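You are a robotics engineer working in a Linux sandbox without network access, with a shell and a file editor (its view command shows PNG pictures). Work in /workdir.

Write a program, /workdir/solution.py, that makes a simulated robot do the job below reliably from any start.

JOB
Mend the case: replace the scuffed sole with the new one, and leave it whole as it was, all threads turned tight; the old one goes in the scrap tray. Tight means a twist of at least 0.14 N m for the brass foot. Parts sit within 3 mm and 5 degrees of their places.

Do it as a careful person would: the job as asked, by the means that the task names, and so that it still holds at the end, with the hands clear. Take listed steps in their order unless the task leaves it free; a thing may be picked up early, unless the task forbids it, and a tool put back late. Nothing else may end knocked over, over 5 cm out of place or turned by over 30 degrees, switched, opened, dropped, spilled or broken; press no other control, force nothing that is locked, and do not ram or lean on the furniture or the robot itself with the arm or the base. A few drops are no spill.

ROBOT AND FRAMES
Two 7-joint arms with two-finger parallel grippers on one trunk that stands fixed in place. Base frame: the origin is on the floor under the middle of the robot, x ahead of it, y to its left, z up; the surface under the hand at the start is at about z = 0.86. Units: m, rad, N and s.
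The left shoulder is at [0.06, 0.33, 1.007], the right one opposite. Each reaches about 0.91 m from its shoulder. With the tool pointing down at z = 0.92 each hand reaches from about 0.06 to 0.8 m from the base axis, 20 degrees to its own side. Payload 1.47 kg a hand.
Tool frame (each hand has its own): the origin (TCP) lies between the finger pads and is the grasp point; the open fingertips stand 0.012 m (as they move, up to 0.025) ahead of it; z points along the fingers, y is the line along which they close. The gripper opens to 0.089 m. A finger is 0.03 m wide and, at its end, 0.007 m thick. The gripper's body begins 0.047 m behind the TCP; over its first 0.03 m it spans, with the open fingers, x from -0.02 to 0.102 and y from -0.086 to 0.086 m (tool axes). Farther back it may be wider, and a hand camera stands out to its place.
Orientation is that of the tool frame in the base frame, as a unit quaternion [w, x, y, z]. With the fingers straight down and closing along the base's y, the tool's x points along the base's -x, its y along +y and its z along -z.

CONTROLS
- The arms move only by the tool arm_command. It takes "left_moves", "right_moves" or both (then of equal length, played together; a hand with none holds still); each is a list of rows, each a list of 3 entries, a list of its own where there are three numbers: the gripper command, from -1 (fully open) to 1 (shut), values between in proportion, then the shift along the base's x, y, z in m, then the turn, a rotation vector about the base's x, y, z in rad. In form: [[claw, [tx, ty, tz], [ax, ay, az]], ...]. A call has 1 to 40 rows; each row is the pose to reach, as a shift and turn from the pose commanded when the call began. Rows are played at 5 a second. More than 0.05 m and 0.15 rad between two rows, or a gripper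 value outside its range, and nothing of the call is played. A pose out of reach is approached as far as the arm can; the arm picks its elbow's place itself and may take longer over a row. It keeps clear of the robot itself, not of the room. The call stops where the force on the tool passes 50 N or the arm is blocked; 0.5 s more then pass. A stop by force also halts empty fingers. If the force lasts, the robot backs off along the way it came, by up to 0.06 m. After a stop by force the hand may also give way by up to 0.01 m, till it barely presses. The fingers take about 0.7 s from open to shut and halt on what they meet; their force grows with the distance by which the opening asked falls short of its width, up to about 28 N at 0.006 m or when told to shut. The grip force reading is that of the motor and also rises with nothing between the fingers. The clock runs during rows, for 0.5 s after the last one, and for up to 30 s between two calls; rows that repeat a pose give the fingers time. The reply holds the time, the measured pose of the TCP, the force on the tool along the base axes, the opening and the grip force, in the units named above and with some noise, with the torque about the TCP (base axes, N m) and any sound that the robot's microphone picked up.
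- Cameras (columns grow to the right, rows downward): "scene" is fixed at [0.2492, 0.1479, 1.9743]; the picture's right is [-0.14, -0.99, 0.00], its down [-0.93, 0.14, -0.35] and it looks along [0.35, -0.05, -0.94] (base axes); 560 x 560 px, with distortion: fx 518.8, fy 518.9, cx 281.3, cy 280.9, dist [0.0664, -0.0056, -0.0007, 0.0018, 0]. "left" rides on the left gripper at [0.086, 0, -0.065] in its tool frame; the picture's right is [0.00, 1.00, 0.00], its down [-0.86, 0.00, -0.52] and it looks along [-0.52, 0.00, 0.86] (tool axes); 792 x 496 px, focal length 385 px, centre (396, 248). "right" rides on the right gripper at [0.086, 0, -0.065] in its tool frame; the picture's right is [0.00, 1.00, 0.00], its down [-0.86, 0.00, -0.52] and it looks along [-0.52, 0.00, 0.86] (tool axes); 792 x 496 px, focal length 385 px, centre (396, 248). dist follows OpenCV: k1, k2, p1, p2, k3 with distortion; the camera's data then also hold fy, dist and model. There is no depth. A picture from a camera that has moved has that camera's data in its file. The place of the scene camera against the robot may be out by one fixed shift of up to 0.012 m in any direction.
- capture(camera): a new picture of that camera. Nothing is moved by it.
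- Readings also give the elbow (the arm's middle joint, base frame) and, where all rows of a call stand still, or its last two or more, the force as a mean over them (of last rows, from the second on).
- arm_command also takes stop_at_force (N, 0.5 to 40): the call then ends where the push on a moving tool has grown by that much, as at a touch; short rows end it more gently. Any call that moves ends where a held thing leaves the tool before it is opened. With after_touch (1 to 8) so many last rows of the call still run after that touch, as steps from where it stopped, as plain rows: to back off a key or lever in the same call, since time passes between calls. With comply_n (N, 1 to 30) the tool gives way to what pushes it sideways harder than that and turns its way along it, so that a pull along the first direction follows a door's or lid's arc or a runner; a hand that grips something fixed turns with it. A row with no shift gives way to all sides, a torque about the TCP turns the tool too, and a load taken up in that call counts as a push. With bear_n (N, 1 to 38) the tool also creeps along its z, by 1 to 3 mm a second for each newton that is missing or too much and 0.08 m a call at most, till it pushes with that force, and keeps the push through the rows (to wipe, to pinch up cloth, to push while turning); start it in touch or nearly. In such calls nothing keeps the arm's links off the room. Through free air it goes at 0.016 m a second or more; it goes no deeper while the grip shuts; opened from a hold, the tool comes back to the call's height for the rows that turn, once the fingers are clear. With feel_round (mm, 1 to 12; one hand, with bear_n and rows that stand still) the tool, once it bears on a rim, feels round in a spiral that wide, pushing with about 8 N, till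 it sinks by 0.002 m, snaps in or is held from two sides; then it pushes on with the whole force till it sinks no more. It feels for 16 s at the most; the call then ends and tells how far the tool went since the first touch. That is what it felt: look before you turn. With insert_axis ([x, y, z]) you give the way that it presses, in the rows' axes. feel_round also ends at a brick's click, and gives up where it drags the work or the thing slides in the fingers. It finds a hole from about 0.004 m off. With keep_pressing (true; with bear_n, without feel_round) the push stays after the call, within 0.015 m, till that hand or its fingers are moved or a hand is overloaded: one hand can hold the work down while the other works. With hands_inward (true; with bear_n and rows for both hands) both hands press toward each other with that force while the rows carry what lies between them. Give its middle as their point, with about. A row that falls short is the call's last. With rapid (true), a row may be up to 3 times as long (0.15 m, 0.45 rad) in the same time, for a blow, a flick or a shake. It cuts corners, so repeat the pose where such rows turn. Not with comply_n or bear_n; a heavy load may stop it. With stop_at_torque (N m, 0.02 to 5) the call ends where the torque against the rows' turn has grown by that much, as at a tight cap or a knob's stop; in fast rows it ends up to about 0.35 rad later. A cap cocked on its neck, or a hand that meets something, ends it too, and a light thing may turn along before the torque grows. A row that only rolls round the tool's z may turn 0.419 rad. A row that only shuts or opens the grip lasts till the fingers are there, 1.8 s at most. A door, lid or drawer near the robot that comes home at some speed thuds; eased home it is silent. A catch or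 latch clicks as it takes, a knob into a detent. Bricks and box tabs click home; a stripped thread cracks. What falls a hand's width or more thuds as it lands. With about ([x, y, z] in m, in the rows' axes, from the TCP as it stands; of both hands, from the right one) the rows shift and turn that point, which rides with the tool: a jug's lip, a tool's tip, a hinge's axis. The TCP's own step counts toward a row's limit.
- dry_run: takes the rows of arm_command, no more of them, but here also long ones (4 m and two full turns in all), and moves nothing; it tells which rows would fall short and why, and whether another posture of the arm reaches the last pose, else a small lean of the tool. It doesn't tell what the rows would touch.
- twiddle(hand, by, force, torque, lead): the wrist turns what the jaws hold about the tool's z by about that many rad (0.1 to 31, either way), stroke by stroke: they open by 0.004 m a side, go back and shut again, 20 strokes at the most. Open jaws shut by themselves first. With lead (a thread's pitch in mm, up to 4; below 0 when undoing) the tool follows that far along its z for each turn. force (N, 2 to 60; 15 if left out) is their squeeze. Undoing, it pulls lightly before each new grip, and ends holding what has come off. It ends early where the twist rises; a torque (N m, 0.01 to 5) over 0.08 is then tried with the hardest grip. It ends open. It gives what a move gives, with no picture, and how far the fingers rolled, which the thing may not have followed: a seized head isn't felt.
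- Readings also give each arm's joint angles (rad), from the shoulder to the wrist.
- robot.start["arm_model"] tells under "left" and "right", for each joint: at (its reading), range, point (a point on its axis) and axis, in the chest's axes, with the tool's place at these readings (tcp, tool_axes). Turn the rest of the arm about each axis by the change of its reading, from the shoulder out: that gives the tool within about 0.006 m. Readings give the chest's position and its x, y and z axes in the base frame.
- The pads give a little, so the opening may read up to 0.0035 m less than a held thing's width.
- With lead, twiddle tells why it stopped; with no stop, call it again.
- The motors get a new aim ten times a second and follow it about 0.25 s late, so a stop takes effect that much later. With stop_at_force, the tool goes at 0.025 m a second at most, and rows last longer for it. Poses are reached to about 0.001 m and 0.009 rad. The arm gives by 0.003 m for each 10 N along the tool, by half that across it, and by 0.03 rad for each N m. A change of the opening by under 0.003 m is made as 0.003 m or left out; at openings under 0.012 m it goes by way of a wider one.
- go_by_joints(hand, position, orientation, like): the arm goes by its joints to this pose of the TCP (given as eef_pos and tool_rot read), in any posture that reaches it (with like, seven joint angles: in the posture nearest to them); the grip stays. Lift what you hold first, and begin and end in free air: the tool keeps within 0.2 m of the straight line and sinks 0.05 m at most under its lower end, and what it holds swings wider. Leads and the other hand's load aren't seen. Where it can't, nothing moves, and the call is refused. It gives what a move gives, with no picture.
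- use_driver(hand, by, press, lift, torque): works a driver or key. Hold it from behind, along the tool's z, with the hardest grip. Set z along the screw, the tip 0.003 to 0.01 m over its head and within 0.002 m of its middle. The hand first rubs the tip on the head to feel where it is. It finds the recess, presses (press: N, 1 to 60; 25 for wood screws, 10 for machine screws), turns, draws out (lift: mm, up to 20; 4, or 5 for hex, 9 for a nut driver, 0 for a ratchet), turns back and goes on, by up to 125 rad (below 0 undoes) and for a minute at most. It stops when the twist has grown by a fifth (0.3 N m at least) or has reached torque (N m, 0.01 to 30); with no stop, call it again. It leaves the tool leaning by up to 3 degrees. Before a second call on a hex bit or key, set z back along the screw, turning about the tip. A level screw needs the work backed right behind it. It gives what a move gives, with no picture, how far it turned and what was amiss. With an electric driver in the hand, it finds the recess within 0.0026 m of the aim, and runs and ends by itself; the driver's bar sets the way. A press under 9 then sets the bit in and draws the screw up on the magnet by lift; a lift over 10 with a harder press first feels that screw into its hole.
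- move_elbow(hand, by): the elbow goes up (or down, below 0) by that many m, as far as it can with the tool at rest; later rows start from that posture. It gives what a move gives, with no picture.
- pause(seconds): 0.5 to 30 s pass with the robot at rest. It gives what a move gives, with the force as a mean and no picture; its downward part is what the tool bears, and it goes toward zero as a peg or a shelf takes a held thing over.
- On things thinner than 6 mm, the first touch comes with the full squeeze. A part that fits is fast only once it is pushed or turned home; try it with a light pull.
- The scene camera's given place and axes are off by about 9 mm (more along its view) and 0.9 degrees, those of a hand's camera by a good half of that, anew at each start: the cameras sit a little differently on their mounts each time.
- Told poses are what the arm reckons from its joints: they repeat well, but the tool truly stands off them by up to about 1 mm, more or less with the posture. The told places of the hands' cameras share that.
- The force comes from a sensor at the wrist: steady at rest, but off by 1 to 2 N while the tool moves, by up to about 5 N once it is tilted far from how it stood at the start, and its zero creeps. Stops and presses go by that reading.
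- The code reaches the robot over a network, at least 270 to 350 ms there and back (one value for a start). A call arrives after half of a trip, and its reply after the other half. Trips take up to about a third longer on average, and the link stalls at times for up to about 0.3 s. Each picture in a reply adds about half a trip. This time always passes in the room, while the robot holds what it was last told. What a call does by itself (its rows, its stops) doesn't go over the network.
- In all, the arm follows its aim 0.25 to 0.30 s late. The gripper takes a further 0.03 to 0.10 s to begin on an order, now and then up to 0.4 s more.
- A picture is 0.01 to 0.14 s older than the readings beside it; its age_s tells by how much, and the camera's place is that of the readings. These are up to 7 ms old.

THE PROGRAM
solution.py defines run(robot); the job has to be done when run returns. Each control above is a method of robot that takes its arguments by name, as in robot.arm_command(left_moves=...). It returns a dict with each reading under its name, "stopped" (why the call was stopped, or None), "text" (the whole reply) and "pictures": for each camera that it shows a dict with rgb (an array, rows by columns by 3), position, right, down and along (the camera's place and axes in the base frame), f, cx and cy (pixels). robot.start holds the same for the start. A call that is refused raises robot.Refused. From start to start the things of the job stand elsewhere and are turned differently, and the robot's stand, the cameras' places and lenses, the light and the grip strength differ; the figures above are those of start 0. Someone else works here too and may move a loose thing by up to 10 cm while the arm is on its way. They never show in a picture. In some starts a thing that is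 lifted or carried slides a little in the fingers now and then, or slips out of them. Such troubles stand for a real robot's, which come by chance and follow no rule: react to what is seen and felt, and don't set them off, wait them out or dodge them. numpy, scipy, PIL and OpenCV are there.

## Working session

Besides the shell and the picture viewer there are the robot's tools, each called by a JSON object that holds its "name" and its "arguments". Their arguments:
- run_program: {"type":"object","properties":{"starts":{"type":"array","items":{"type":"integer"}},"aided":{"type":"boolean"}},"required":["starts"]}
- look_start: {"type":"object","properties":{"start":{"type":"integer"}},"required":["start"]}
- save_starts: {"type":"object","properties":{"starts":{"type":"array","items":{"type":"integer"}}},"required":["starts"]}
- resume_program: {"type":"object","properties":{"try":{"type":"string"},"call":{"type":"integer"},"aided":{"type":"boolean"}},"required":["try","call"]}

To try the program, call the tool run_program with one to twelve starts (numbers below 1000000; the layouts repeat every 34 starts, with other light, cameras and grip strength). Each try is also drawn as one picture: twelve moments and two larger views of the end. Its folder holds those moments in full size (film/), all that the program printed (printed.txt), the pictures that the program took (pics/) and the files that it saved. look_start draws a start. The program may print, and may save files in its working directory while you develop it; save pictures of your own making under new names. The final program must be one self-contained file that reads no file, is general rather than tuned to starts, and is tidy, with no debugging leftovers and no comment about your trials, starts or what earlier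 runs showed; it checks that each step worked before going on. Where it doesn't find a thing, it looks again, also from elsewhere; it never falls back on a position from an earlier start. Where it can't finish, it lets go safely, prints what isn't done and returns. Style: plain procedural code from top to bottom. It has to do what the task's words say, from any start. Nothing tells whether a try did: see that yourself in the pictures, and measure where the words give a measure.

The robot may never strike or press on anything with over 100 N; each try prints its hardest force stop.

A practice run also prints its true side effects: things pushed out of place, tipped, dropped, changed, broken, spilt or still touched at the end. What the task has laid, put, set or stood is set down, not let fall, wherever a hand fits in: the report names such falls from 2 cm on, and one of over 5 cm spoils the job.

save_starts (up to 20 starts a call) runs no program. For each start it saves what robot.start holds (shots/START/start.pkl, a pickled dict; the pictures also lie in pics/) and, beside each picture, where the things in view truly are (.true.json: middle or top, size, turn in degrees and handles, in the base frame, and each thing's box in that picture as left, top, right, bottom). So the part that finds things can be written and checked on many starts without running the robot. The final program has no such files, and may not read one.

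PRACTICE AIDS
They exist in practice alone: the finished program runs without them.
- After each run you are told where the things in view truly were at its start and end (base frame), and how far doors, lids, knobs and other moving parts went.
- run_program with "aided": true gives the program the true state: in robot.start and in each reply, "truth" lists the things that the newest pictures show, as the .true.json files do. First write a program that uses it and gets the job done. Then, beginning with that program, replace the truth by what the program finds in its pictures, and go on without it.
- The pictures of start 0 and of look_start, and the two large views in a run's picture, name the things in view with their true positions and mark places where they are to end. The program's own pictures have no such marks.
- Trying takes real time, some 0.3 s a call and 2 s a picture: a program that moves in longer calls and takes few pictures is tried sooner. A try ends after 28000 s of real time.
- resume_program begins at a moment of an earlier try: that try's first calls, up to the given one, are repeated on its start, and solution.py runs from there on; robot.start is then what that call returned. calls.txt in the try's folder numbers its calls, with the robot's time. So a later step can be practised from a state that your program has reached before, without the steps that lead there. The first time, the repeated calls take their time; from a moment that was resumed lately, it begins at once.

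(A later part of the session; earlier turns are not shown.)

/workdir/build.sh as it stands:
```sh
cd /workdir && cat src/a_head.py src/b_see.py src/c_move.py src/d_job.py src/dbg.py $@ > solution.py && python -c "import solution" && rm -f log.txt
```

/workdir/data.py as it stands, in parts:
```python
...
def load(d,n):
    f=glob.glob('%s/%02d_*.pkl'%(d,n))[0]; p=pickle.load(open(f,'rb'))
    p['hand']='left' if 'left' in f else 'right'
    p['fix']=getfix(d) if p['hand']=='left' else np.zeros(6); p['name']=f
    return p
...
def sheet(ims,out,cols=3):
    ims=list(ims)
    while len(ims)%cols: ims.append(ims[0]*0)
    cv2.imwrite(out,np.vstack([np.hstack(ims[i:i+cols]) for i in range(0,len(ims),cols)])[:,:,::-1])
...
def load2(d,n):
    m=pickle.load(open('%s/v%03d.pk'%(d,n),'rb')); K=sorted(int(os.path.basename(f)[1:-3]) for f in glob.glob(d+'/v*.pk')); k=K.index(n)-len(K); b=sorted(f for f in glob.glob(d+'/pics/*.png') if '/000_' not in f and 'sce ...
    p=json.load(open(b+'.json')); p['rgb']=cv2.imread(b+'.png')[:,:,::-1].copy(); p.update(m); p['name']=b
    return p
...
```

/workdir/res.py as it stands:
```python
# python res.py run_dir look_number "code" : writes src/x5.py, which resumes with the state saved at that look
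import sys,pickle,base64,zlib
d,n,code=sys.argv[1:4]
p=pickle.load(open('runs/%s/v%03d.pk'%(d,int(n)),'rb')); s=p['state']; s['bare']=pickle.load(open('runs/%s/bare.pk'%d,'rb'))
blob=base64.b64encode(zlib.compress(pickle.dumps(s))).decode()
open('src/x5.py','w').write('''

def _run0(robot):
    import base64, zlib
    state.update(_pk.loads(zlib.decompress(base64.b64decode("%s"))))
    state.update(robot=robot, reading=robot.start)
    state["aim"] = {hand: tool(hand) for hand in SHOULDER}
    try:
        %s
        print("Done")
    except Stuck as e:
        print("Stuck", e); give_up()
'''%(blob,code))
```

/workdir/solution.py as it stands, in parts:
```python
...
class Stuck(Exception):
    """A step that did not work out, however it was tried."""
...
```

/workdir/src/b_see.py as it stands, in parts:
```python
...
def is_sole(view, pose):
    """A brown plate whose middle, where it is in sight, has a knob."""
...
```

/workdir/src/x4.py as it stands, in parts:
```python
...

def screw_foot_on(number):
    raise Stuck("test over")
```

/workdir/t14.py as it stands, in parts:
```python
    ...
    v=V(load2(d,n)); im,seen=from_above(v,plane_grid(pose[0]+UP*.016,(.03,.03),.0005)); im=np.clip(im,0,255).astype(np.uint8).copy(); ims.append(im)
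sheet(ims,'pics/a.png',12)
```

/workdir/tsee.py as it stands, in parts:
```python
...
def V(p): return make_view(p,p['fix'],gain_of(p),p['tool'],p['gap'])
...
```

```bash
cd /workdir && cat > t15.py <<'E'
from tsee import *
R=pickle.load(open('pics/soles.pk','rb'))
from collections import Counter
C=Counter()
for d,n,name,who,pose in R:
    if '018' in d: continue
    p=load2(d,n); v=V(p); ok=is_sole(v,pose); C[name,who.split('<')[1],bool(ok)]+=1
    if not ok and (name=='new sole' or 'survey' not in who): print(d,n,name,who,p.get('state',{}).get('cover'))
print(C)
E
python t15.py
```

```text
runs/012_start0 11 scuffed sole look<find<find_case rim
runs/012_start0 13 scuffed sole look<find<find_case rim
runs/012_start0 25 scuffed sole look<find<find_case rim
runs/012_start0 27 scuffed sole look<find<find_case rim
runs/012_start0 41 scuffed sole look<find<find_case rim
runs/012_start0 100 scuffed sole look<find<find_case rim
runs/012_start0 137 scuffed sole look<find<find_case rim
runs/012_start0 174 scuffed sole look<find<find_case rim
runs/012_start0 211 scuffed sole look<find<find_case rim
runs/012_start0 322 new sole look<find<put_rim_on sole
runs/012_start0 324 new sole look<find<find_case rim
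runs/012_start0 370 new sole look<find<find_case rim
runs/012_start0 416 new sole look<find<find_case rim
runs/012_start0 462 new sole look<find<find_case rim
runs/012_start0 508 new sole look<find<find_case rim
runs/012_start0 520 new sole look<find<find_case rim
runs/012_start1 11 scuffed sole look<find<find_case rim
runs/012_start1 13 scuffed sole look<find<find_case rim
runs/012_start1 25 scuffed sole look<find<find_case rim
runs/012_start1 27 scuffed sole look<find<find_case rim
runs/012_start1 41 scuffed sole look<find<find_case rim
runs/012_start1 78 scuffed sole look<find<find_case rim
runs/012_start1 115 scuffed sole look<find<find_case rim
runs/012_start1 152 scuffed sole look<find<find_case rim
runs/012_start1 189 scuffed sole look<find<find_case rim
runs/012_start1 300 new sole look<find<put_rim_on sole
runs/012_start1 302 new sole look<find<find_case rim
runs/012_start1 378 new sole look<find<find_case rim
runs/012_start1 424 new sole look<find<find_case rim
runs/012_start1 470 new sole look<find<find_case rim
runs/012_start1 522 new sole look<find<find_case rim
runs/012_start1 534 new sole look<find<find_case rim
runs/012_start10 13 scuffed sole look<find<find_case rim
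runs/012_start10 15 scuffed sole look<find<find_case rim
runs/012_start10 29 scuffed sole look<find<find_case rim
runs/012_start10 66 scuffed sole look<find<find_case rim
runs/012_start10 103 scuffed sole look<find<find_case rim
runs/012_start10 144 scuffed sole look<find<find_case rim
runs/012_start10 181 scuffed sole look<find<find_case rim
runs/012_start10 318 new sole look<find<put_rim_on sole
runs/012_start10 320 new sole look<find<find_case rim
runs/012_start10 366 new sole look<find<find_case rim
runs/012_start10 412 new sole look<find<find_case rim
runs/012_start10 458 new sole look<find<find_case rim
runs/012_start10 512 new sole look<find<find_case rim
runs/012_start11 11 scuffed sole look<find<find_case rim
runs/012_start11 13 scuffed sole look<find<find_case rim
runs/012_start11 25 scuffed sole look<find<find_case rim
runs/012_start11 27 scuffed sole look<find<find_case rim
runs/012_start11 41 scuffed sole look<find<find_case rim
runs/012_start11 78 scuffed sole look<find<find_case rim
runs/012_start11 115 scuffed sole look<find<find_case rim
runs/012_start11 152 scuffed sole look<find<find_case rim
runs/012_start11 189 scuffed sole look<find<find_case rim
runs/012_start12 41 scuffed sole look<find<find_case rim
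runs/012_start12 82 scuffed sole look<find<find_case rim
runs/012_start12 119 scuffed sole look<find<find_case rim
runs/012_start15 11 scuffed sole look<find<find_case rim
runs/012_start15 13 scuffed sole look<find<find_case rim
runs/012_start15 25 scuffed sole look<find<find_case rim
runs/012_start15 41 scuffed sole look<find<find_case rim
runs/012_start15 78 scuffed sole look<find<find_case rim
runs/012_start15 115 scuffed sole look<find<find_case rim
runs/012_start15 152 scuffed sole look<find<find_case rim
runs/012_start15 189 scuffed sole look<find<find_case rim
runs/012_start15 513 new sole look<find<put_rim_on sole
runs/012_start15 515 new sole look<find<find_case rim
runs/012_start15 561 new sole look<find<find_case rim
runs/012_start15 607 new sole look<find<find_case rim
runs/012_start15 653 new sole look<find<find_case rim
runs/012_start15 699 new sole look<find<find_case rim
runs/012_start15 711 new sole look<find<find_case rim
runs/012_start2 11 scuffed sole look<find<find_case rim
runs/012_start2 13 scuffed sole look<find<find_case rim
runs/012_start2 25 scuffed sole look<find<find_case rim
runs/012_start2 27 scuffed sole look<find<find_case rim
runs/012_start2 41 scuffed sole look<find<find_case rim
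runs/012_start2 78 scuffed sole look<find<find_case rim
runs/012_start2 115 scuffed sole look<find<find_case rim
runs/012_start2 152 scuffed sole look<find<find_case rim
runs/012_start2 189 scuffed sole look<find<find_case rim
runs/012_start2 300 new sole look<find<put_rim_on sole
runs/012_start2 302 new sole look<find<find_case rim
runs/012_start2 348 new sole look<find<find_case rim
runs/012_start2 394 new sole look<find<find_case rim
runs/012_start2 440 new sole look<find<find_case rim
runs/012_start2 486 new sole look<find<find_case rim
runs/012_start2 498 new sole look<find<find_case rim
runs/012_start22 11 scuffed sole look<find<find_case rim
runs/012_start22 13 scuffed sole look<find<find_case rim
runs/012_start22 15 scuffed sole look<find<find_case rim
runs/012_start22 29 scuffed sole look<find<find_case rim
runs/012_start22 66 scuffed sole look<find<find_case rim
runs/012_start22 103 scuffed sole look<find<find_case rim
runs/012_start22 140 scuffed sole look<find<find_case rim
runs/012_start22 177 scuffed sole look<find<find_case rim
runs/012_start22 288 new sole look<find<put_rim_on sole
runs/012_start22 290 new sole look<find<find_case rim
runs/012_start22 336 new sole look<find<find_case rim
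runs/012_start22 401 new sole look<find<find_case rim
runs/012_start22 447 new sole look<find<find_case rim
runs/012_start22 493 new sole look<find<find_case rim
runs/012_start22 539 new sole look<find<find_case rim
runs/012_start3 11 scuffed sole look<find<find_case rim
runs/012_start3 13 scuffed sole look<find<find_case rim
runs/012_start3 25 scuffed sole look<find<find_case rim
runs/012_start3 27 scuffed sole look<find<find_case rim
runs/012_start3 41 scuffed sole look<find<find_case rim
runs/012_start3 78 scuffed sole look<find<find_case rim
runs/012_start3 115 scuffed sole look<find<find_case rim
runs/012_start3 156 scuffed sole look<find<find_case rim
runs/012_start3 193 scuffed sole look<find<find_case rim
runs/012_start3 306 new sole look<find<put_rim_on sole
runs/012_start3 308 new sole look<find<find_case rim
runs/012_start3 381 new sole look<find<find_case rim
runs/012_start3 454 new sole look<find<find_case rim
runs/012_start3 500 new sole look<find<find_case rim
runs/012_start3 546 new sole look<find<find_case rim
runs/012_start3 558 new sole look<find<find_case rim
runs/012_start5 11 scuffed sole look<find<find_case rim
runs/012_start5 13 scuffed sole look<find<find_case rim
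runs/012_start5 25 scuffed sole look<find<find_case rim
runs/012_start5 27 scuffed sole look<find<find_case rim
runs/012_start5 41 scuffed sole look<find<find_case rim
runs/012_start5 78 scuffed sole look<find<find_case rim
runs/012_start5 115 scuffed sole look<find<find_case rim
runs/012_start5 152 scuffed sole look<find<find_case rim
runs/012_start5 189 scuffed sole look<find<find_case rim
runs/012_start5 300 new sole look<find<put_rim_on sole
runs/012_start5 302 new sole look<find<find_case rim
runs/012_start5 348 new sole look<find<find_case rim
runs/012_start5 394 new sole look<find<find_case rim
runs/012_start5 440 new sole look<find<find_case rim
runs/012_start5 486 new sole look<find<find_case rim
runs/012_start5 498 new sole look<find<find_case rim
runs/012_start6 11 scuffed sole look<find<find_case rim
runs/012_start6 13 scuffed sole look<find<find_case rim
runs/012_start6 25 scuffed sole look<find<find_case rim
runs/012_start6 27 scuffed sole look<find<find_case rim
runs/012_start6 41 scuffed sole look<find<find_case rim
runs/012_start6 78 scuffed sole look<find<find_case rim
runs/012_start6 115 scuffed sole look<find<find_case rim
runs/012_start6 152 scuffed sole look<find<find_case rim
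runs/012_start6 189 scuffed sole look<find<find_case rim
runs/012_start6 300 new sole look<find<put_rim_on sole
runs/012_start6 302 new sole look<find<find_case rim
runs/012_start6 348 new sole look<find<find_case rim
runs/012_start6 394 new sole look<find<find_case rim
runs/012_start6 440 new sole look<find<find_case rim
runs/012_start6 486 new sole look<find<find_case rim
runs/012_start6 498 new sole look<find<find_case rim
runs/012_start8 11 scuffed sole look<find<find_case rim
runs/012_start8 13 scuffed sole look<find<find_case rim
runs/012_start8 15 scuffed sole look<find<find_case rim
runs/012_start8 29 scuffed sole look<find<find_case rim
runs/012_start8 35 scuffed sole look<find<find_case rim
runs/012_start8 105 scuffed sole look<find<find_case rim
runs/012_start8 164 scuffed sole look<find<find_case rim
runs/012_start8 201 scuffed sole look<find<find_case rim
runs/012_start8 238 scuffed sole look<find<find_case rim
runs/012_start8 372 new sole look<find<put_rim_on sole
runs/012_start8 374 new sole look<find<find_case rim
runs/012_start8 511 new sole look<find<find_case rim
runs/012_start8 557 new sole look<find<find_case rim
runs/012_start8 603 new sole look<find<find_case rim
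runs/017_start11 13 scuffed sole look<find<find_case rim
runs/017_start11 15 scuffed sole look<find<find_case rim
runs/017_start11 27 scuffed sole look<find<find_case rim
runs/017_start11 41 scuffed sole look<find<find_case rim
runs/017_start11 78 scuffed sole look<find<find_case rim
runs/017_start11 115 scuffed sole look<find<find_case rim
runs/017_start11 152 scuffed sole look<find<find_case rim
runs/017_start11 189 scuffed sole look<find<find_case rim
runs/017_start17 2 new sole look<survey<get_ready rim
runs/017_start17 13 scuffed sole look<find<find_case rim
runs/017_start17 15 scuffed sole look<find<find_case rim
runs/017_start17 29 scuffed sole look<find<find_case rim
runs/017_start17 43 scuffed sole look<find<find_case rim
runs/017_start17 80 scuffed sole look<find<find_case rim
runs/017_start17 117 scuffed sole look<find<find_case rim
runs/017_start17 223 scuffed sole look<find<find_case rim
runs/017_start17 260 scuffed sole look<find<find_case rim
runs/017_start23 15 scuffed sole look<find<find_case rim
runs/017_start23 29 scuffed sole look<find<find_case rim
runs/017_start23 43 scuffed sole look<find<find_case rim
runs/017_start23 80 scuffed sole look<find<find_case rim
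runs/017_start23 117 scuffed sole look<find<find_case rim
runs/017_start23 154 scuffed sole look<find<find_case rim
runs/017_start23 191 scuffed sole look<find<find_case rim
runs/017_start24 29 scuffed sole look<find<find_case rim
runs/017_start24 43 scuffed sole look<find<find_case rim
runs/017_start24 80 scuffed sole look<find<find_case rim
runs/017_start24 117 scuffed sole look<find<find_case rim
runs/017_start24 154 scuffed sole look<find<find_case rim
runs/017_start24 191 scuffed sole look<find<find_case rim
runs/017_start25 13 scuffed sole look<find<find_case rim
runs/017_start25 15 scuffed sole look<find<find_case rim
runs/017_start25 29 scuffed sole look<find<find_case rim
runs/017_start25 66 scuffed sole look<find<find_case rim
runs/017_start25 103 scuffed sole look<find<find_case rim
runs/017_start25 142 scuffed sole look<find<find_case rim
runs/017_start25 179 scuffed sole look<find<find_case rim
runs/017_start26 13 scuffed sole look<find<find_case rim
runs/017_start26 15 scuffed sole look<find<find_case rim
runs/017_start26 29 scuffed sole look<find<find_case rim
runs/017_start26 43 scuffed sole look<find<find_case rim
runs/017_start26 80 scuffed sole look<find<find_case rim
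runs/017_start26 117 scuffed sole look<find<find_case rim
runs/017_start26 154 scuffed sole look<find<find_case rim
runs/017_start26 191 scuffed sole look<find<find_case rim
runs/017_start27 13 scuffed sole look<find<find_case rim
runs/017_start27 15 scuffed sole look<find<find_case rim
runs/017_start27 29 scuffed sole look<find<find_case rim
runs/017_start27 66 scuffed sole look<find<find_case rim
runs/017_start27 103 scuffed sole look<find<find_case rim
runs/017_start27 140 scuffed sole look<find<find_case rim
runs/017_start27 177 scuffed sole look<find<find_case rim
runs/017_start28 13 scuffed sole look<find<find_case rim
runs/017_start28 29 scuffed sole look<find<find_case rim
runs/017_start28 66 scuffed sole look<find<find_case rim
runs/017_start28 103 scuffed sole look<find<find_case rim
runs/017_start28 140 scuffed sole look<find<find_case rim
runs/017_start28 177 scuffed sole look<find<find_case rim
runs/017_start29 13 scuffed sole look<find<find_case rim
runs/017_start29 15 scuffed sole look<find<find_case rim
runs/017_start29 29 scuffed sole look<find<find_case rim
runs/017_start29 66 scuffed sole look<find<find_case rim
runs/017_start29 103 scuffed sole look<find<find_case rim
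runs/017_start29 140 scuffed sole look<find<find_case rim
runs/017_start29 177 scuffed sole look<find<find_case rim
runs/017_start30 13 scuffed sole look<find<find_case rim
runs/017_start30 15 scuffed sole look<find<find_case rim
runs/017_start30 29 scuffed sole look<find<find_case rim
runs/017_start30 66 scuffed sole look<find<find_case rim
runs/017_start30 103 scuffed sole look<find<find_case rim
runs/017_start30 140 scuffed sole look<find<find_case rim
runs/017_start30 177 scuffed sole look<find<find_case rim
runs/017_start31 13 scuffed sole look<find<find_case rim
runs/017_start31 15 scuffed sole look<find<find_case rim
runs/017_start31 29 scuffed sole look<find<find_case rim
runs/017_start31 43 scuffed sole look<find<find_case rim
runs/017_start33 16 scuffed sole look<find<find_case rim
runs/017_start33 18 scuffed sole look<find<find_case rim
runs/017_start33 30 scuffed sole look<find<find_case rim
runs/017_start33 44 scuffed sole look<find<find_case rim
runs/017_start33 81 scuffed sole look<find<find_case rim
runs/017_start33 118 scuffed sole look<find<find_case rim
runs/017_start33 155 scuffed sole look<find<find_case rim
runs/017_start33 192 scuffed sole look<find<find_case rim
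Counter({('scuffed sole', 'find', False): 181, ('new sole', 'survey', True): 93, ('scuffed sole', 'survey', False): 90, ('new sole', 'find', False): 67, ('scuffed sole', 'find', True): 52, ('new sole', 'find', True): 35, ('scuffed sole', 'pick_plate', True): 27, ('new sole', 'pick_plate', True): 12, ('scuffed sole', 'survey', True): 10, ('new sole', 'survey', False): 1})
```

```bash
cd /workdir && python - <<'E'
s=open('src/x4.py').read()
s=s[:s.index('def screw_foot_on')].rstrip()+'\n'
open('src/x4.py','w').write(s)
E
sh build.sh src/x4.py; cat > src/x6.py <<'E'


def screw_foot_on(number):
    raise Stuck("test over")
E
python res.py 018_start28 179 "put_new_sole_on(); put_rim_on()"; sed -n 405,411p runs/018_start28/calls.txt; cp solution.py /tmp/sol_x4.py; sh build.sh src/x5.py
```

```text
405 824.6 s arm_command
406 825.0 s capture
407 827.4 s arm_command
408 828.9 s arm_command
409 829.4 s capture
410 831.2 s arm_command
411 834.6 s arm_command
```

```bash
cd /workdir && grep -n -A2 " 708.8 s" runs/018_start28/calls.txt
```

```text
359:359 708.8 s arm_command
360-360 709.1 s capture
361-361 718.2 s arm_command
```

{"name": "resume_program", "arguments": {"try": "018_start28", "call": 360, "aided": true}}

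```text
start 28: the program ran to its end; ended at 835 s after 70 calls; force stops 0; side effects: none; picture: runs/019_start28/film.png
truly, at the start (base frame, m): green vanity case middle [0.504, 0.053, 0.92], turned -116.0 degrees; new sole middle [0.626, 0.378, 0.882], turned -17.0 degrees; guard rim middle [0.508, 0.051, 0.968], turned -116.0 degrees; brass foot middle [0.502, 0.146, 0.98], turned -116.0 degrees; brass foot middle [0.429, -0.001, 0.98], turned -116.0 degrees; brass foot middle [0.587, 0.104, 0.98], turned -116.0 degrees; brass foot middle [0.514, -0.043, 0.98], turned -116.0 degrees; scuffed sole middle [0.508, 0.051, 0.974], turned -116.0 degrees; scrap tray top [0.57, -0.264, 0.863], turned -76.0 degrees; scrap tray middle [0.57, -0.264, 0.875], turned -76.0 degrees; repair board middle [0.588, 0.367, 0.864], turned -101.0 degrees
truly, at the end (base frame, m): green vanity case middle [0.503, 0.053, 0.92], turned -116.0 degrees; new sole middle [0.507, 0.051, 0.974], turned 64.0 degrees; guard rim middle [0.507, 0.051, 0.968], turned -116.0 degrees; brass foot middle [0.36, 0.35, 0.868], turned -27.0 degrees; brass foot middle [0.295, 0.38, 0.868], turned 23.0 degrees; brass foot middle [0.311, 0.445, 0.868], turned -40.0 degrees; brass foot middle [0.375, 0.415, 0.868], turned -9.0 degrees; scuffed sole middle [0.57, -0.264, 0.878], turned -76.0 degrees; scrap tray top [0.57, -0.264, 0.863], turned -76.0 degrees; scrap tray middle [0.57, -0.264, 0.875], turned -76.0 degrees; repair board middle [0.588, 0.367, 0.864], turned -101.0 degrees
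Done
```

```bash
cd /workdir && sh build.sh src/x4.py
```

```text
(no output)
```

{"name": "run_program", "arguments": {"starts": [4,7,9,11,12,13,14,16,17,18,19,20], "aided": true}}

```text
start 4: the program ran to its end; ended at 1288 s after 614 calls; force stops 0; side effects: vanity guard was dropped, not set down; vanity sole was dropped, not set down; vanity sole worn was dropped, not set down; picture: runs/020_start4/film.png
truly, at the start (base frame, m): green vanity case middle [0.609, 0.214, 0.92], turned -84.0 degrees; new sole middle [0.758, 0.554, 0.882], turned -27.0 degrees; guard rim middle [0.613, 0.215, 0.968], turned -84.0 degrees; brass foot middle [0.557, 0.291, 0.98], turned -84.0 degrees; brass foot middle [0.575, 0.128, 0.98], turned -84.0 degrees; brass foot middle [0.651, 0.301, 0.98], turned -84.0 degrees; brass foot middle [0.669, 0.138, 0.98], turned -84.0 degrees; scuffed sole middle [0.613, 0.215, 0.974], turned -84.0 degrees; scrap tray top [0.576, -0.098, 0.863], turned -95.0 degrees; scrap tray middle [0.576, -0.098, 0.875], turned -95.0 degrees
truly, at the end (base frame, m): green vanity case middle [0.609, 0.213, 0.92], turned -83.0 degrees; new sole middle [0.613, 0.213, 0.974], turned 97.0 degrees; guard rim middle [0.613, 0.214, 0.968], turned -84.0 degrees; brass foot middle [0.557, 0.29, 0.98], turned 73.0 degrees; brass foot middle [0.575, 0.127, 0.98], turned 40.0 degrees; brass foot middle [0.651, 0.3, 0.98], turned 21.0 degrees; brass foot middle [0.67, 0.137, 0.98], turned 28.0 degrees; scuffed sole middle [0.578, -0.099, 0.878], turned 84.0 degrees; scrap tray top [0.576, -0.099, 0.863], turned -95.0 degrees
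rf [(863, 0)]; of [(919, 58)]; oe [(874, 0)]; nn [(891, 9)]; rn [(863, 0)]; Done: the new sole is on, the feet are tight, and the old sole is in the tray.

start 7: the program ran to its end; ended at 1244 s after 602 calls; force stops 0; side effects: vanity sole worn was dropped, not set down; vanity sole was dropped, not set down; vanity guard was dropped, not set down; picture: runs/020_start7/film.png
truly, at the start (base frame, m): green vanity case middle [0.532, 0.143, 0.92], turned -105.0 degrees; new sole middle [0.639, 0.503, 0.882], turned 180.0 degrees; guard rim middle [0.536, 0.141, 0.968], turned -105.0 degrees; brass foot middle [0.512, 0.233, 0.98], turned -105.0 degrees; brass foot middle [0.469, 0.075, 0.98], turned -105.0 degrees; brass foot middle [0.604, 0.208, 0.98], turned -105.0 degrees; brass foot middle [0.561, 0.05, 0.98], turned -105.0 degrees; scuffed sole middle [0.536, 0.141, 0.974], turned -105.0 degrees; scrap tray top [0.565, -0.165, 0.863], turned -86.0 degrees
truly, at the end (base frame, m): green vanity case middle [0.535, 0.144, 0.92], turned -106.0 degrees; new sole middle [0.539, 0.144, 0.974], turned 74.0 degrees; guard rim middle [0.539, 0.144, 0.968], turned -106.0 degrees; brass foot middle [0.516, 0.235, 0.98], turned 49.0 degrees; brass foot middle [0.471, 0.077, 0.98], turned 51.0 degrees; brass foot middle [0.607, 0.209, 0.98], turned 16.0 degrees; brass foot middle [0.562, 0.051, 0.98], turned 25.0 degrees; scuffed sole middle [0.567, -0.166, 0.878], turned 94.0 degrees; scrap tray top [0.565, -0.165, 0.863], turned -86.0 degrees; repair board middle [0.553, 0.474, 0.864], turned -101.0 degrees
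rf [(863, 0)]; of [(890, 11)]; oe [(893, 14)]; nn [(882, 0)]; rn [(863, 0)]; Done: the new sole is on, the feet are tight, and the old sole is in the tray.

start 9: the program ran to its end; ended at 551 s after 268 calls; force stops 0; side effects: vanity sole worn was dropped, not set down; picture: runs/020_start9/film.png
truly, at the start (base frame, m): green vanity case middle [0.547, 0.143, 0.92], turned -53.0 degrees; new sole middle [0.569, 0.498, 0.882], turned -134.0 degrees; guard rim middle [0.55, 0.146, 0.968], turned -53.0 degrees; brass foot middle [0.463, 0.183, 0.98], turned -53.0 degrees; brass foot middle [0.561, 0.052, 0.98], turned -53.0 degrees; brass foot middle [0.54, 0.24, 0.98], turned -53.0 degrees; brass foot middle [0.637, 0.108, 0.98], turned -53.0 degrees; scuffed sole middle [0.55, 0.146, 0.974], turned -53.0 degrees; scrap tray top [0.588, -0.192, 0.863], turned -60.0 degrees; scrap tray middle [0.588, -0.192, 0.875], turned -60.0 degrees
truly, at the end (base frame, m): green vanity case middle [0.547, 0.142, 0.92], turned -53.0 degrees; new sole middle [0.569, 0.498, 0.882], turned -134.0 degrees; guard rim middle [0.32, 0.364, 0.863], turned 90.0 degrees; brass foot middle [0.28, 0.145, 0.868], turned -20.0 degrees; brass foot middle [0.296, 0.55, 0.868], turned 73.0 degrees; brass foot middle [0.475, 0.639, 0.868], turned 77.0 degrees; brass foot middle [0.36, 0.549, 0.868], turned 34.0 degrees; scuffed sole middle [0.379, 0.041, 0.875], turned -38.0 degrees; scrap tray top [0.588, -0.192, 0.863], turned -60.0 degrees; repair board middle [0.59, 0.467, 0.864], turned -83.0 degrees
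rf [(968, 0)]; of [(875, 158)]; Stopped: the old sole was not found. Not done: take the old sole off, put the old sole in the tray, put the new sole on, put the rim on, screw the feet tight, put the case back in its place.

start 11: the program ran to its end; ended at 1354 s after 640 calls; force stops 0; side effects: vanity sole worn was dropped, not set down; picture: runs/020_start11/film.png
truly, at the start (base frame, m): green vanity case middle [0.51, -0.022, 0.92], turned -78.0 degrees; new sole middle [0.792, 0.32, 0.882], turned -169.0 degrees; guard rim middle [0.515, -0.021, 0.968], turned -78.0 degrees; brass foot middle [0.451, 0.049, 0.98], turned -78.0 degrees; brass foot middle [0.485, -0.111, 0.98], turned -78.0 degrees; brass foot middle [0.544, 0.069, 0.98], turned -78.0 degrees; brass foot middle [0.578, -0.092, 0.98], turned -78.0 degrees; scuffed sole middle [0.515, -0.021, 0.974], turned -78.0 degrees; scrap tray top [0.569, -0.337, 0.863], turned -71.0 degrees
truly, at the end (base frame, m): green vanity case middle [0.513, -0.021, 0.92], turned -78.0 degrees; new sole middle [0.516, -0.019, 0.974], turned 102.0 degrees; guard rim middle [0.516, -0.019, 0.968], turned -78.0 degrees; brass foot middle [0.454, 0.051, 0.98], turned 65.0 degrees; brass foot middle [0.487, -0.11, 0.98], turned 38.0 degrees; brass foot middle [0.547, 0.07, 0.98], turned 84.0 degrees; brass foot middle [0.58, -0.09, 0.98], turned 30.0 degrees; scuffed sole middle [0.569, -0.337, 0.878], turned -71.0 degrees; scrap tray top [0.569, -0.337, 0.863], turned -71.0 degrees; scrap tray middle [0.569, -0.337, 0.875], turned -71.0 degrees
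rf [(983, 8)]; of [(985, 9)]; oe [(878, 0)]; nn [(882, 0)]; rn [(917, 32)]; Done: the new sole is on, the feet are tight, and the old sole is in the tray.

start 12: the program ran to its end; ended at 1321 s after 652 calls; force stops 0; side effects: none; picture: runs/020_start12/film.png
truly, at the start (base frame, m): green vanity case middle [0.634, 0.142, 0.92], turned -81.0 degrees; new sole middle [0.548, 0.431, 0.882], turned -21.0 degrees; guard rim middle [0.638, 0.142, 0.968], turned -81.0 degrees; brass foot middle [0.579, 0.216, 0.98], turned -81.0 degrees; brass foot middle [0.604, 0.054, 0.98], turned -81.0 degrees; brass foot middle [0.672, 0.231, 0.98], turned -81.0 degrees; brass foot middle [0.698, 0.069, 0.98], turned -81.0 degrees; scuffed sole middle [0.638, 0.142, 0.974], turned -81.0 degrees; scrap tray top [0.649, -0.186, 0.863], turned -91.0 degrees; scrap tray middle [0.649, -0.186, 0.875], turned -91.0 degrees
truly, at the end (base frame, m): green vanity case middle [0.625, 0.141, 0.92], turned -81.0 degrees; new sole middle [0.628, 0.142, 0.974], turned 99.0 degrees; guard rim middle [0.63, 0.142, 0.968], turned -81.0 degrees; brass foot middle [0.569, 0.215, 0.98], turned 75.0 degrees; brass foot middle [0.595, 0.053, 0.98], turned 60.0 degrees; brass foot middle [0.663, 0.23, 0.98], turned 54.0 degrees; brass foot middle [0.689, 0.068, 0.98], turned 25.0 degrees; scuffed sole middle [0.649, -0.186, 0.878], turned -91.0 degrees; scrap tray top [0.649, -0.186, 0.863], turned -91.0 degrees; repair board middle [0.573, 0.472, 0.864], turned -109.0 degrees
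rf [(863, 0)]; of [(987, 7)]; oe [(892, 17)]; nn [(935, 30)]; rn [(863, 0)]; Done: the new sole is on, the feet are tight, and the old sole is in the tray.

start 13: the program ran to its end; ended at 1044 s after 562 calls; force stops 0; side effects: none; picture: runs/020_start13/film.png
truly, at the start (base frame, m): green vanity case middle [0.452, 0.215, 0.92], turned -90.0 degrees; new sole middle [0.661, 0.574, 0.882], turned -120.0 degrees; guard rim middle [0.456, 0.215, 0.968], turned -90.0 degrees; brass foot middle [0.409, 0.297, 0.98], turned -90.0 degrees; brass foot middle [0.408, 0.133, 0.98], turned -90.0 degrees; brass foot middle [0.504, 0.297, 0.98], turned -90.0 degrees; brass foot middle [0.503, 0.133, 0.98], turned -90.0 degrees; scuffed sole middle [0.456, 0.215, 0.974], turned -90.0 degrees; scrap tray top [0.633, -0.11, 0.863], turned -64.0 degrees; repair board middle [0.555, 0.505, 0.864], turned -93.0 degrees; scrap tray middle [0.633, -0.11, 0.875], turned -64.0 degrees
truly, at the end (base frame, m): 
rf [(863, 180)]; of []; oe []; nn []; Stopped: the new sole did not go on. Not done: put the new sole on, put the rim on, screw the feet tight, put the case back in its place.

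start 14: the program ran to its end; ended at 1395 s after 678 calls; force stops 0; side effects: none; picture: runs/020_start14/film.png
truly, at the start (base frame, m): green vanity case middle [0.546, 0.181, 0.92], turned -70.0 degrees; new sole middle [0.601, 0.478, 0.882], turned -36.0 degrees; guard rim middle [0.55, 0.182, 0.968], turned -70.0 degrees; brass foot middle [0.478, 0.244, 0.98], turned -70.0 degrees; brass foot middle [0.533, 0.089, 0.98], turned -70.0 degrees; brass foot middle [0.567, 0.276, 0.98], turned -70.0 degrees; brass foot middle [0.622, 0.121, 0.98], turned -70.0 degrees; scuffed sole middle [0.55, 0.182, 0.974], turned -70.0 degrees; scrap tray top [0.603, -0.123, 0.863], turned -94.0 degrees; scrap tray middle [0.603, -0.123, 0.875], turned -94.0 degrees
truly, at the end (base frame, m): green vanity case middle [0.546, 0.181, 0.92], turned -70.0 degrees; new sole middle [0.55, 0.184, 0.974], turned -70.0 degrees; guard rim middle [0.549, 0.182, 0.968], turned -70.0 degrees; brass foot middle [0.477, 0.244, 0.98], turned 62.0 degrees; brass foot middle [0.533, 0.089, 0.98], turned 69.0 degrees; brass foot middle [0.567, 0.276, 0.98], turned 71.0 degrees; brass foot middle [0.622, 0.122, 0.98], turned 48.0 degrees; scuffed sole middle [0.604, -0.123, 0.878], turned 87.0 degrees; scrap tray top [0.604, -0.123, 0.863], turned -94.0 degrees
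rf [(983, 0)]; of [(895, 18)]; oe [(895, 16)]; nn [(990, 16)]; rn [(932, 63)]; Done: the new sole is on, the feet are tight, and the old sole is in the tray.

start 16: the program ran to its end; ended at 1333 s after 676 calls; force stops 0; side effects: vanity guard was dropped, not set down; vanity sole was dropped, not set down; vanity sole worn was dropped, not set down; picture: runs/020_start16/film.png
truly, at the start (base frame, m): green vanity case middle [0.617, 0.142, 0.92], turned -136.0 degrees; new sole middle [0.547, 0.52, 0.882], turned -101.0 degrees; guard rim middle [0.62, 0.138, 0.968], turned -136.0 degrees; brass foot middle [0.646, 0.23, 0.98], turned -136.0 degrees; brass foot middle [0.528, 0.115, 0.98], turned -136.0 degrees; brass foot middle [0.712, 0.162, 0.98], turned -136.0 degrees; brass foot middle [0.595, 0.047, 0.98], turned -136.0 degrees; scuffed sole middle [0.62, 0.138, 0.974], turned -136.0 degrees; scrap tray top [0.55, -0.186, 0.863], turned -69.0 degrees; scrap tray middle [0.55, -0.186, 0.875], turned -69.0 degrees
truly, at the end (base frame, m): green vanity case middle [0.606, 0.14, 0.92], turned -135.0 degrees; new sole middle [0.609, 0.137, 0.974], turned 45.0 degrees; guard rim middle [0.609, 0.137, 0.968], turned -136.0 degrees; brass foot middle [0.634, 0.229, 0.98], turned 5.0 degrees; brass foot middle [0.518, 0.113, 0.98], turned 24.0 degrees; brass foot middle [0.701, 0.161, 0.98], turned 3.0 degrees; brass foot middle [0.585, 0.046, 0.98], turned 11.0 degrees; scuffed sole middle [0.552, -0.184, 0.878], turned -68.0 degrees; scrap tray top [0.55, -0.186, 0.863], turned -68.0 degrees; repair board middle [0.565, 0.494, 0.864], turned -95.0 degrees
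rf []; of [(874, 0)]; oe [(904, 0)]; nn [(881, 4)]; rn [(863, 180)]; Done: the new sole is on, the feet are tight, and the old sole is in the tray.

start 17: the program ran to its end; ended at 1068 s after 548 calls; force stops 0; side effects: vanity sole was dropped, not set down; vanity guard was dropped, not set down; vanity sole worn was dropped, not set down; picture: runs/020_start17/film.png
truly, at the start (base frame, m): green vanity case middle [0.575, 0.141, 0.92], turned -43.0 degrees; new sole middle [0.647, 0.533, 0.882], turned -105.0 degrees; guard rim middle [0.578, 0.145, 0.968], turned -43.0 degrees; brass foot middle [0.486, 0.166, 0.98], turned -43.0 degrees; brass foot middle [0.606, 0.054, 0.98], turned -43.0 degrees; brass foot middle [0.551, 0.235, 0.98], turned -43.0 degrees; brass foot middle [0.671, 0.124, 0.98], turned -43.0 degrees; scuffed sole middle [0.578, 0.145, 0.974], turned -43.0 degrees; scrap tray top [0.662, -0.177, 0.863], turned -116.0 degrees; scrap tray middle [0.662, -0.177, 0.875], turned -116.0 degrees
truly, at the end (base frame, m): green vanity case middle [0.546, 0.15, 0.92], turned -42.0 degrees; new sole middle [0.549, 0.153, 0.974], turned -42.0 degrees; guard rim middle [0.471, 0.257, 0.93], turned -2.0 degrees; brass foot middle [0.275, 0.135, 0.868], turned 167.0 degrees; brass foot middle [0.265, 0.19, 0.868], turned 3.0 degrees; brass foot middle [0.38, 0.55, 0.868], turned 78.0 degrees; brass foot middle [0.465, -0.06, 0.868], turned -29.0 degrees; scuffed sole middle [0.661, -0.176, 0.878], turned -116.0 degrees; scrap tray top [0.662, -0.177, 0.863], turned -116.0 degrees; repair board middle [0.606, 0.487, 0.864], turned -88.0 degrees
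rf [(868, 2)]; of [(994, 0)]; oe [(893, 14)]; nn [(879, 3)]; rn [(930, 62)]; Stopped: the rim did not go on. Not done: put the rim on, screw the feet tight, put the case back in its place.

start 18: the program ran to its end; ended at 1436 s after 709 calls; force stops 0; side effects: none; picture: runs/020_start18/film.png
truly, at the start (base frame, m): green vanity case middle [0.511, 0.091, 0.92], turned -120.0 degrees; new sole middle [0.668, 0.374, 0.882], turned -46.0 degrees; guard rim middle [0.515, 0.089, 0.968], turned -120.0 degrees; brass foot middle [0.514, 0.183, 0.98], turned -120.0 degrees; brass foot middle [0.433, 0.041, 0.98], turned -120.0 degrees; brass foot middle [0.596, 0.136, 0.98], turned -120.0 degrees; brass foot middle [0.515, -0.006, 0.98], turned -120.0 degrees; scuffed sole middle [0.515, 0.089, 0.974], turned -120.0 degrees; scrap tray top [0.71, -0.214, 0.863], turned -86.0 degrees
truly, at the end (base frame, m): green vanity case middle [0.496, 0.09, 0.92], turned -131.0 degrees; new sole middle [0.499, 0.087, 0.974], turned 49.0 degrees; guard rim middle [0.499, 0.087, 0.968], turned -132.0 degrees; brass foot middle [0.518, 0.18, 0.98], turned -100.0 degrees; brass foot middle [0.41, 0.057, 0.98], turned 14.0 degrees; brass foot middle [0.589, 0.118, 0.98], turned -10.0 degrees; brass foot middle [0.481, -0.005, 0.98], turned 12.0 degrees; scuffed sole middle [0.709, -0.214, 0.878], turned -87.0 degrees; scrap tray top [0.71, -0.214, 0.863], turned -86.0 degrees; repair board middle [0.619, 0.447, 0.864], turned -113.0 degrees
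rf [(863, 0)]; of [(935, 36)]; oe [(890, 14)]; nn [(942, 38)]; rn [(868, 3)]; Done: the new sole is on, the feet are tight, and the old sole is in the tray.

start 19: the program ran to its end; ended at 466 s after 218 calls; force stops 0; side effects: none; picture: runs/020_start19/film.png
truly, at the start (base frame, m): green vanity case middle [0.513, 0.012, 0.92], turned -90.0 degrees; new sole middle [0.595, 0.343, 0.882], turned 99.0 degrees; guard rim middle [0.518, 0.012, 0.968], turned -90.0 degrees; brass foot middle [0.47, 0.094, 0.98], turned -90.0 degrees; brass foot middle [0.471, -0.07, 0.98], turned -90.0 degrees; brass foot middle [0.565, 0.094, 0.98], turned -90.0 degrees; brass foot middle [0.566, -0.07, 0.98], turned -90.0 degrees; scuffed sole middle [0.518, 0.012, 0.974], turned -90.0 degrees; scrap tray top [0.621, -0.273, 0.863], turned -70.0 degrees
truly, at the end (base frame, m): green vanity case middle [0.49, 0.03, 0.92], turned -89.0 degrees; new sole middle [0.595, 0.343, 0.882], turned 99.0 degrees; guard rim middle [0.43, 0.09, 0.932], turned -105.0 degrees; brass foot middle [0.525, 0.506, 0.868], turned 17.0 degrees; scuffed sole middle [0.494, 0.03, 0.974], turned -89.0 degrees; scrap tray top [0.621, -0.273, 0.863], turned -70.0 degrees; repair board middle [0.555, 0.312, 0.864], turned -93.0 degrees
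rf [(932, 65)]; Stopped: the rim was not found. Not done: take the rim off, take the old sole off, put the old sole in the tray, put the new sole on, put the rim on, screw the feet tight, put the case back in its place.

start 20: the program ran to its end; ended at 460 s after 206 calls; force stops 0; side effects: none; picture: runs/020_start20/film.png
truly, at the start (base frame, m): green vanity case middle [0.585, 0.2, 0.92], turned -54.0 degrees; new sole middle [0.655, 0.58, 0.882], turned 66.0 degrees; guard rim middle [0.588, 0.203, 0.968], turned -54.0 degrees; brass foot middle [0.501, 0.241, 0.98], turned -54.0 degrees; brass foot middle [0.599, 0.109, 0.98], turned -54.0 degrees; brass foot middle [0.578, 0.297, 0.98], turned -54.0 degrees; brass foot middle [0.675, 0.165, 0.98], turned -54.0 degrees; scuffed sole middle [0.588, 0.203, 0.974], turned -54.0 degrees; scrap tray top [0.571, -0.112, 0.863], turned -93.0 degrees; scrap tray middle [0.571, -0.112, 0.875], turned -93.0 degrees
truly, at the end (base frame, m): green vanity case middle [0.584, 0.201, 0.92], turned -54.0 degrees; new sole middle [0.655, 0.58, 0.882], turned 66.0 degrees; guard rim middle [0.506, 0.205, 0.932], turned -66.0 degrees; brass foot middle [0.396, 0.395, 0.868], turned 52.0 degrees; brass foot middle [0.396, 0.465, 0.868], turned 21.0 degrees; brass foot middle [0.326, 0.455, 0.868], turned 41.0 degrees; brass foot middle [0.331, 0.39, 0.868], turned 9.0 degrees; scuffed sole middle [0.587, 0.204, 0.974], turned -54.0 degrees; scrap tray top [0.571, -0.112, 0.863], turned -93.0 degrees; repair board middle [0.607, 0.51, 0.864], turned -92.0 degrees
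rf [(932, 65)]; Stopped: the rim was not found. Not done: take the rim off, take the old sole off, put the old sole in the tray, put the new sole on, put the rim on, screw the feet tight, put the case back in its place.
```

```bash
cd /workdir && cat > pv.sh <<'E'
# plate events after the last DROP
L=runs/$1/log.txt; a=$(grep -n "${3:-DROP}" $L | tail -1 | cut -d: -f1); tail -n +${a:-1} $L | grep "^<<\|DROP\|  find\|  close\|look\|in hand\|short\|seated\|under\|leant\|out of reach" | sed 's/array//g; s/np.float64//g; s/; foot [^;]*//g; s/look left look<//; s/look right look<//; s/; tray.*//' | cut -c1-170 | awk '/^#[0-9]* [a-z_]*</{printf "%s ",$1; next} {sub(/^ +/,""); print}' | head -${2:-30}
E
for s in 19 20; do sh pv.sh 020_start$s 16; done; sh pv.sh 020_start17 40; sh pv.sh 020_start13 30
```

```text
DROP take_rim_off 0.54 [ 375.  124. 1022.] [{'name': 'guard rim', 'centre': [0.43, 0.09, 0.932], 'size': [0.206, 0.121, 0.007], 'yaw': -105.0, 'tilt': 65, 'foot_top_
<< put_down False case 490 30 920 -89/0; new 595 343 882 99/0; rim 430 90 932 -105/65; scu 494 30 974 -89/0
#205 find rim None 0
#207 find rim None 0
#209 find rim None 0
#211 find rim None 0
#213 find rim None 0
#215 find rim None 0
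DROP take_rim_off 0.39 [ 476.  207. 1024.] [{'name': 'guard rim', 'centre': [0.506, 0.205, 0.932], 'size': [0.206, 0.121, 0.007], 'yaw': -66.0, 'tilt': 65, 'foot_top
<< put_down False case 584 201 920 -54/0; new 655 580 882 66/0; rim 506 205 932 -66/65; scu 587 204 974 -54/0
#193 find rim None 0
#195 find rim None 0
#197 find rim None 0
#199 find rim None 0
#201 find rim None 0
#203 find rim None 0
DROP put_rim_on 0.76 [ 482.  223. 1023.] [{'name': 'guard rim', 'centre': [0.471, 0.257, 0.93], 'size': [0.206, 0.121, 0.007], 'yaw': -2.0, 'tilt': 62, 'foot_top_z':
<< fit_over_studs  case 546 150 920 -42/0; new 549 153 974 -42/0; rim 471 257 930 -2/62; scu 661 -176 878 -116/0
#485 find rim None 0
#487 find rim (([469.5, 251.5, 930.6]), (-2.22), 65) 0.64
#489 find rim (([471.1, 254.2, 928.2]), (177.65), 62) 0.93
seated [ -73.8   30.9 -104.4    0.3] [ 52.    0.  113.8  90.4]
#492 close rim [471.3 254.2 928. ] 177.8 62 0.87
<< pick_rim False case 546 150 920 -42/0; new 549 153 974 -42/0; rim 471 257 930 -2/62; scu 661 -176 878 -116/0
#495 find rim (([471.1, 254. , 928.4]), (177.65), 62) 0.9
seated [ -73.7   31.  -104.2    0.4] [ 51.9   0.  113.7  90.3]
#498 close rim [471.2 253.9 928.2] 177.8 62 0.84
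<< pick_rim False case 546 150 920 -42/0; new 549 153 974 -42/0; rim 471 257 930 -2/62; scu 661 -176 878 -116/0
#501 find rim (([471. , 253.9, 928.3]), (-2.36), 62) 0.91
seated [ -73.7   30.9 -104.2    0.4] [ 51.8   0.  113.7  90.4]
#504 close rim [470.7 253.9 928.4] 177.74 62 0.86
<< pick_rim False case 546 150 920 -42/0; new 549 153 974 -42/0; rim 471 257 930 -2/62; scu 661 -176 878 -116/0
#507 find rim (([471. , 254.1, 928.1]), (-2.41), 62) 0.91
seated [-7.400e+01  3.070e+01 -1.045e+02  1.000e-01] [ 51.8   0.  113.8  90.5]
#510 close rim [470.9 254.  928.1] 177.67 62 0.84
<< pick_rim False case 546 150 920 -42/0; new 549 153 974 -42/0; rim 471 257 930 -2/62; scu 661 -176 878 -116/0
#513 find rim (([471.1, 254.2, 928.2]), (-2.36), 62) 0.9
seated [ -73.9   30.8 -104.4    0.3] [ 52.1   0.  113.8  90.4]
#516 close rim [470.7 254.4 928.6] 177.81 62 0.86
<< pick_rim False case 546 150 920 -42/0; new 549 153 974 -42/0; rim 471 257 930 -2/62; scu 661 -176 878 -116/0
#519 find rim (([471. , 254.1, 928.2]), (-2.37), 62) 0.89
seated [ -73.9   30.8 -104.3    0.3] [ 51.9   0.  113.9  90.4]
#522 close rim [471.2 254.  928.1] 177.77 62 0.84
<< pick_rim False case 546 150 920 -42/0; new 549 153 974 -42/0; rim 471 257 930 -2/62; scu 661 -176 878 -116/0
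#525 find rim (([471.2, 254. , 928.4]), (-2.37), 62) 0.88
seated [ -73.6   31.  -104.2    0.5] [ 52.    0.  113.6  90.2]
#528 close rim [470.8 254.3 928.7] 177.82 63 0.87
<< pick_rim False case 546 150 920 -42/0; new 549 153 974 -42/0; rim 471 257 930 -2/62; scu 661 -176 878 -116/0
#531 find rim (([471. , 253.9, 928.4]), (-2.37), 62) 0.9
seated [ -73.7   30.9 -104.2    0.4] [ 51.7   0.  113.7  90.3]
#534 close rim [470.9 253.9 928.1] 177.75 62 0.82
<< pick_rim False case 546 150 920 -42/0; new 549 153 974 -42/0; rim 471 257 930 -2/62; scu 661 -176 878 -116/0
#537 find rim (([471. , 254. , 928.3]), (-2.35), 62) 0.91
seated [ -73.8   30.9 -104.2    0.4] [ 51.8   0.  113.8  90.4]
#540 close rim [470.9 253.9 928.2] 177.8 62 0.86
<< pick_rim False case 546 150 920 -42/0; new 549 153 974 -42/0; rim 471 257 930 -2/62; scu 661 -176 878 -116/0
DROP put_new_sole_on 0.95 [ 448.  222. 1019.] []
<< fit_over_studs  
#372 find new sole (([238.8, 204.3, 861.5]), (90.19), 0) 0.9
#374 find new sole (([243.6, 197.7, 878.9]), (90.37), 1) 0.69
seated [-81.3 -79.4 -82.8 -80.9] [ 94.4 213.7  94.6 214.6]
#376 find case None 0
#378 find case (([364.8, 225.4, 958.4]), (88.81), 1) 0.56
#380 find case (([341.8, 179.9, 970.9]), (89.94), 2) 0.61
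#382 find case (([304.6, 171.2, 956.1]), (90.26), 1) 0.56
#384 find case (([292.9, 168.5, 952. ]), (90.31), 1) 0.6
#387 close new sole [243.1 199.6 870.6] 90.3 1 0.49
<< pick_sole False 
#390 find new sole (([295.4, 244.7, 960.2]), (90.07), 0) 0.32
#392 find new sole (([380. , 222.8, 976.6]), (0.13), 0) 0.3
#394 find new sole (([483.3, 280.5, 974.9]), (88.41), 14) 0.73
#396 find new sole (([483.7, 280.5, 975.5]), (88.36), 15) 1.0
seated [31.   0.6 30.4  0.1] [184.5  68.4 222.  138.8]
#398 close new sole [483.7 280.7 975.7] 88.39 15 0.99
<< pick_sole True 
#407 in hand [-0.38  0.07 -0.15] [0.06 0.09 0.03] 0.97
<< put_down True 
#414 find new sole (([ 299.8, -120.4,  860.6]), (90.32), 1) 0.94
seated [ -97.5  -99.4  -99.3 -101.2] [285.1 285.3  85.1  85.3]
#416 find case (([289.4, 138.6, 953.3]), (90.38), 1) 0.58
#419 close new sole [ 299.6 -120.2  860.5] 90.34 1 0.85
<< pick_sole True 
#427 in hand [ 0.86 -1.17  0.14] [ 0.66 -0.1  -0.09] 0.99
case under [-0.    0.13  0.  ] 0.02 0.02 0.4
<< fit_over_studs  
#430 in hand [-0.14  0.17 -4.66] [-0.03 -0.08 -0.6 ] 1.0
```

```bash
cd /workdir && L=runs/020_start13/log.txt; grep -n "  case \[\|DROP\|survey" $L | cut -c1-140 | tail -22; cat > lk.py <<'E'
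# python lk.py run n n n ... : sheet of looks
from data import *
import sys
d='runs/'+sys.argv[1]; ims=[]
for a in sys.argv[2:]:
    if ':' in a: r,a=a.split(':'); d='runs/'+r
    im=cv2.resize(load2(d,int(a))['rgb'],None,fx=.66,fy=.66,interpolation=cv2.INTER_AREA); cv2.putText(im,d[9:]+' '+a,(4,16),0,0.55,(255,255,0),2); ims.append(im)
sheet(ims,'pics/a.png',3)
E
python lk.py 020_start19 205 207 209 020_start20:193 195 199 020_start13:372 376 378
```

```text
11:     survey [('case', array([0.457, 0.219, 0.972]), 90, np.float64(0.78)), ('new sole', array([0.67 , 0.587, 0.871]), 61, np.float64(0.87
16:     case [457.3 209.6 960. ] 90.1
21:     case [456.6 210.2 960. ] 89.99
42:     case [457.1 214.8 960. ] 89.9
92:     case [457.4 214.  960. ] 89.97
142:     case [457.3 213.7 960. ] 89.92
192:     case [457.  213.2 960. ] 90.05
241:     case [457.  212.7 960. ] 90.0
258:     DROP take_rim_off 0.63 [ 325.  207. 1024.] [{'name': 'guard rim', 'centre': [0.292, 0.217, 0.863], 'size': [0.206, 0.121, 0.007], '
310:     case [457.5 212.5 960. ] 89.9
327:     DROP take_old_sole_off 0.46 [ 381.   74. 1020.] []
399:     DROP scrap_old_sole 0.87 [ 599. -105. 1020.] []
502:     case [457.5 212.8 960. ] 89.97
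519:     DROP put_new_sole_on 0.95 [ 448.  222. 1019.] []
543:     case [294.5 164.7 960. ] 90.22
593:     case [290.4 142.4 960. ] 90.18
630:     case [289.1 155.6 960. ] 90.27
667:     case [288.6 160.3 960. ] 90.29
704:     case [288.7 161.7 960. ] 90.29
741:     case [288.7 161.7 960. ] 90.33
763:     case [288.6 162.4 960. ] 90.36
792:     case [288.1 162.5 960. ] 90.34
```

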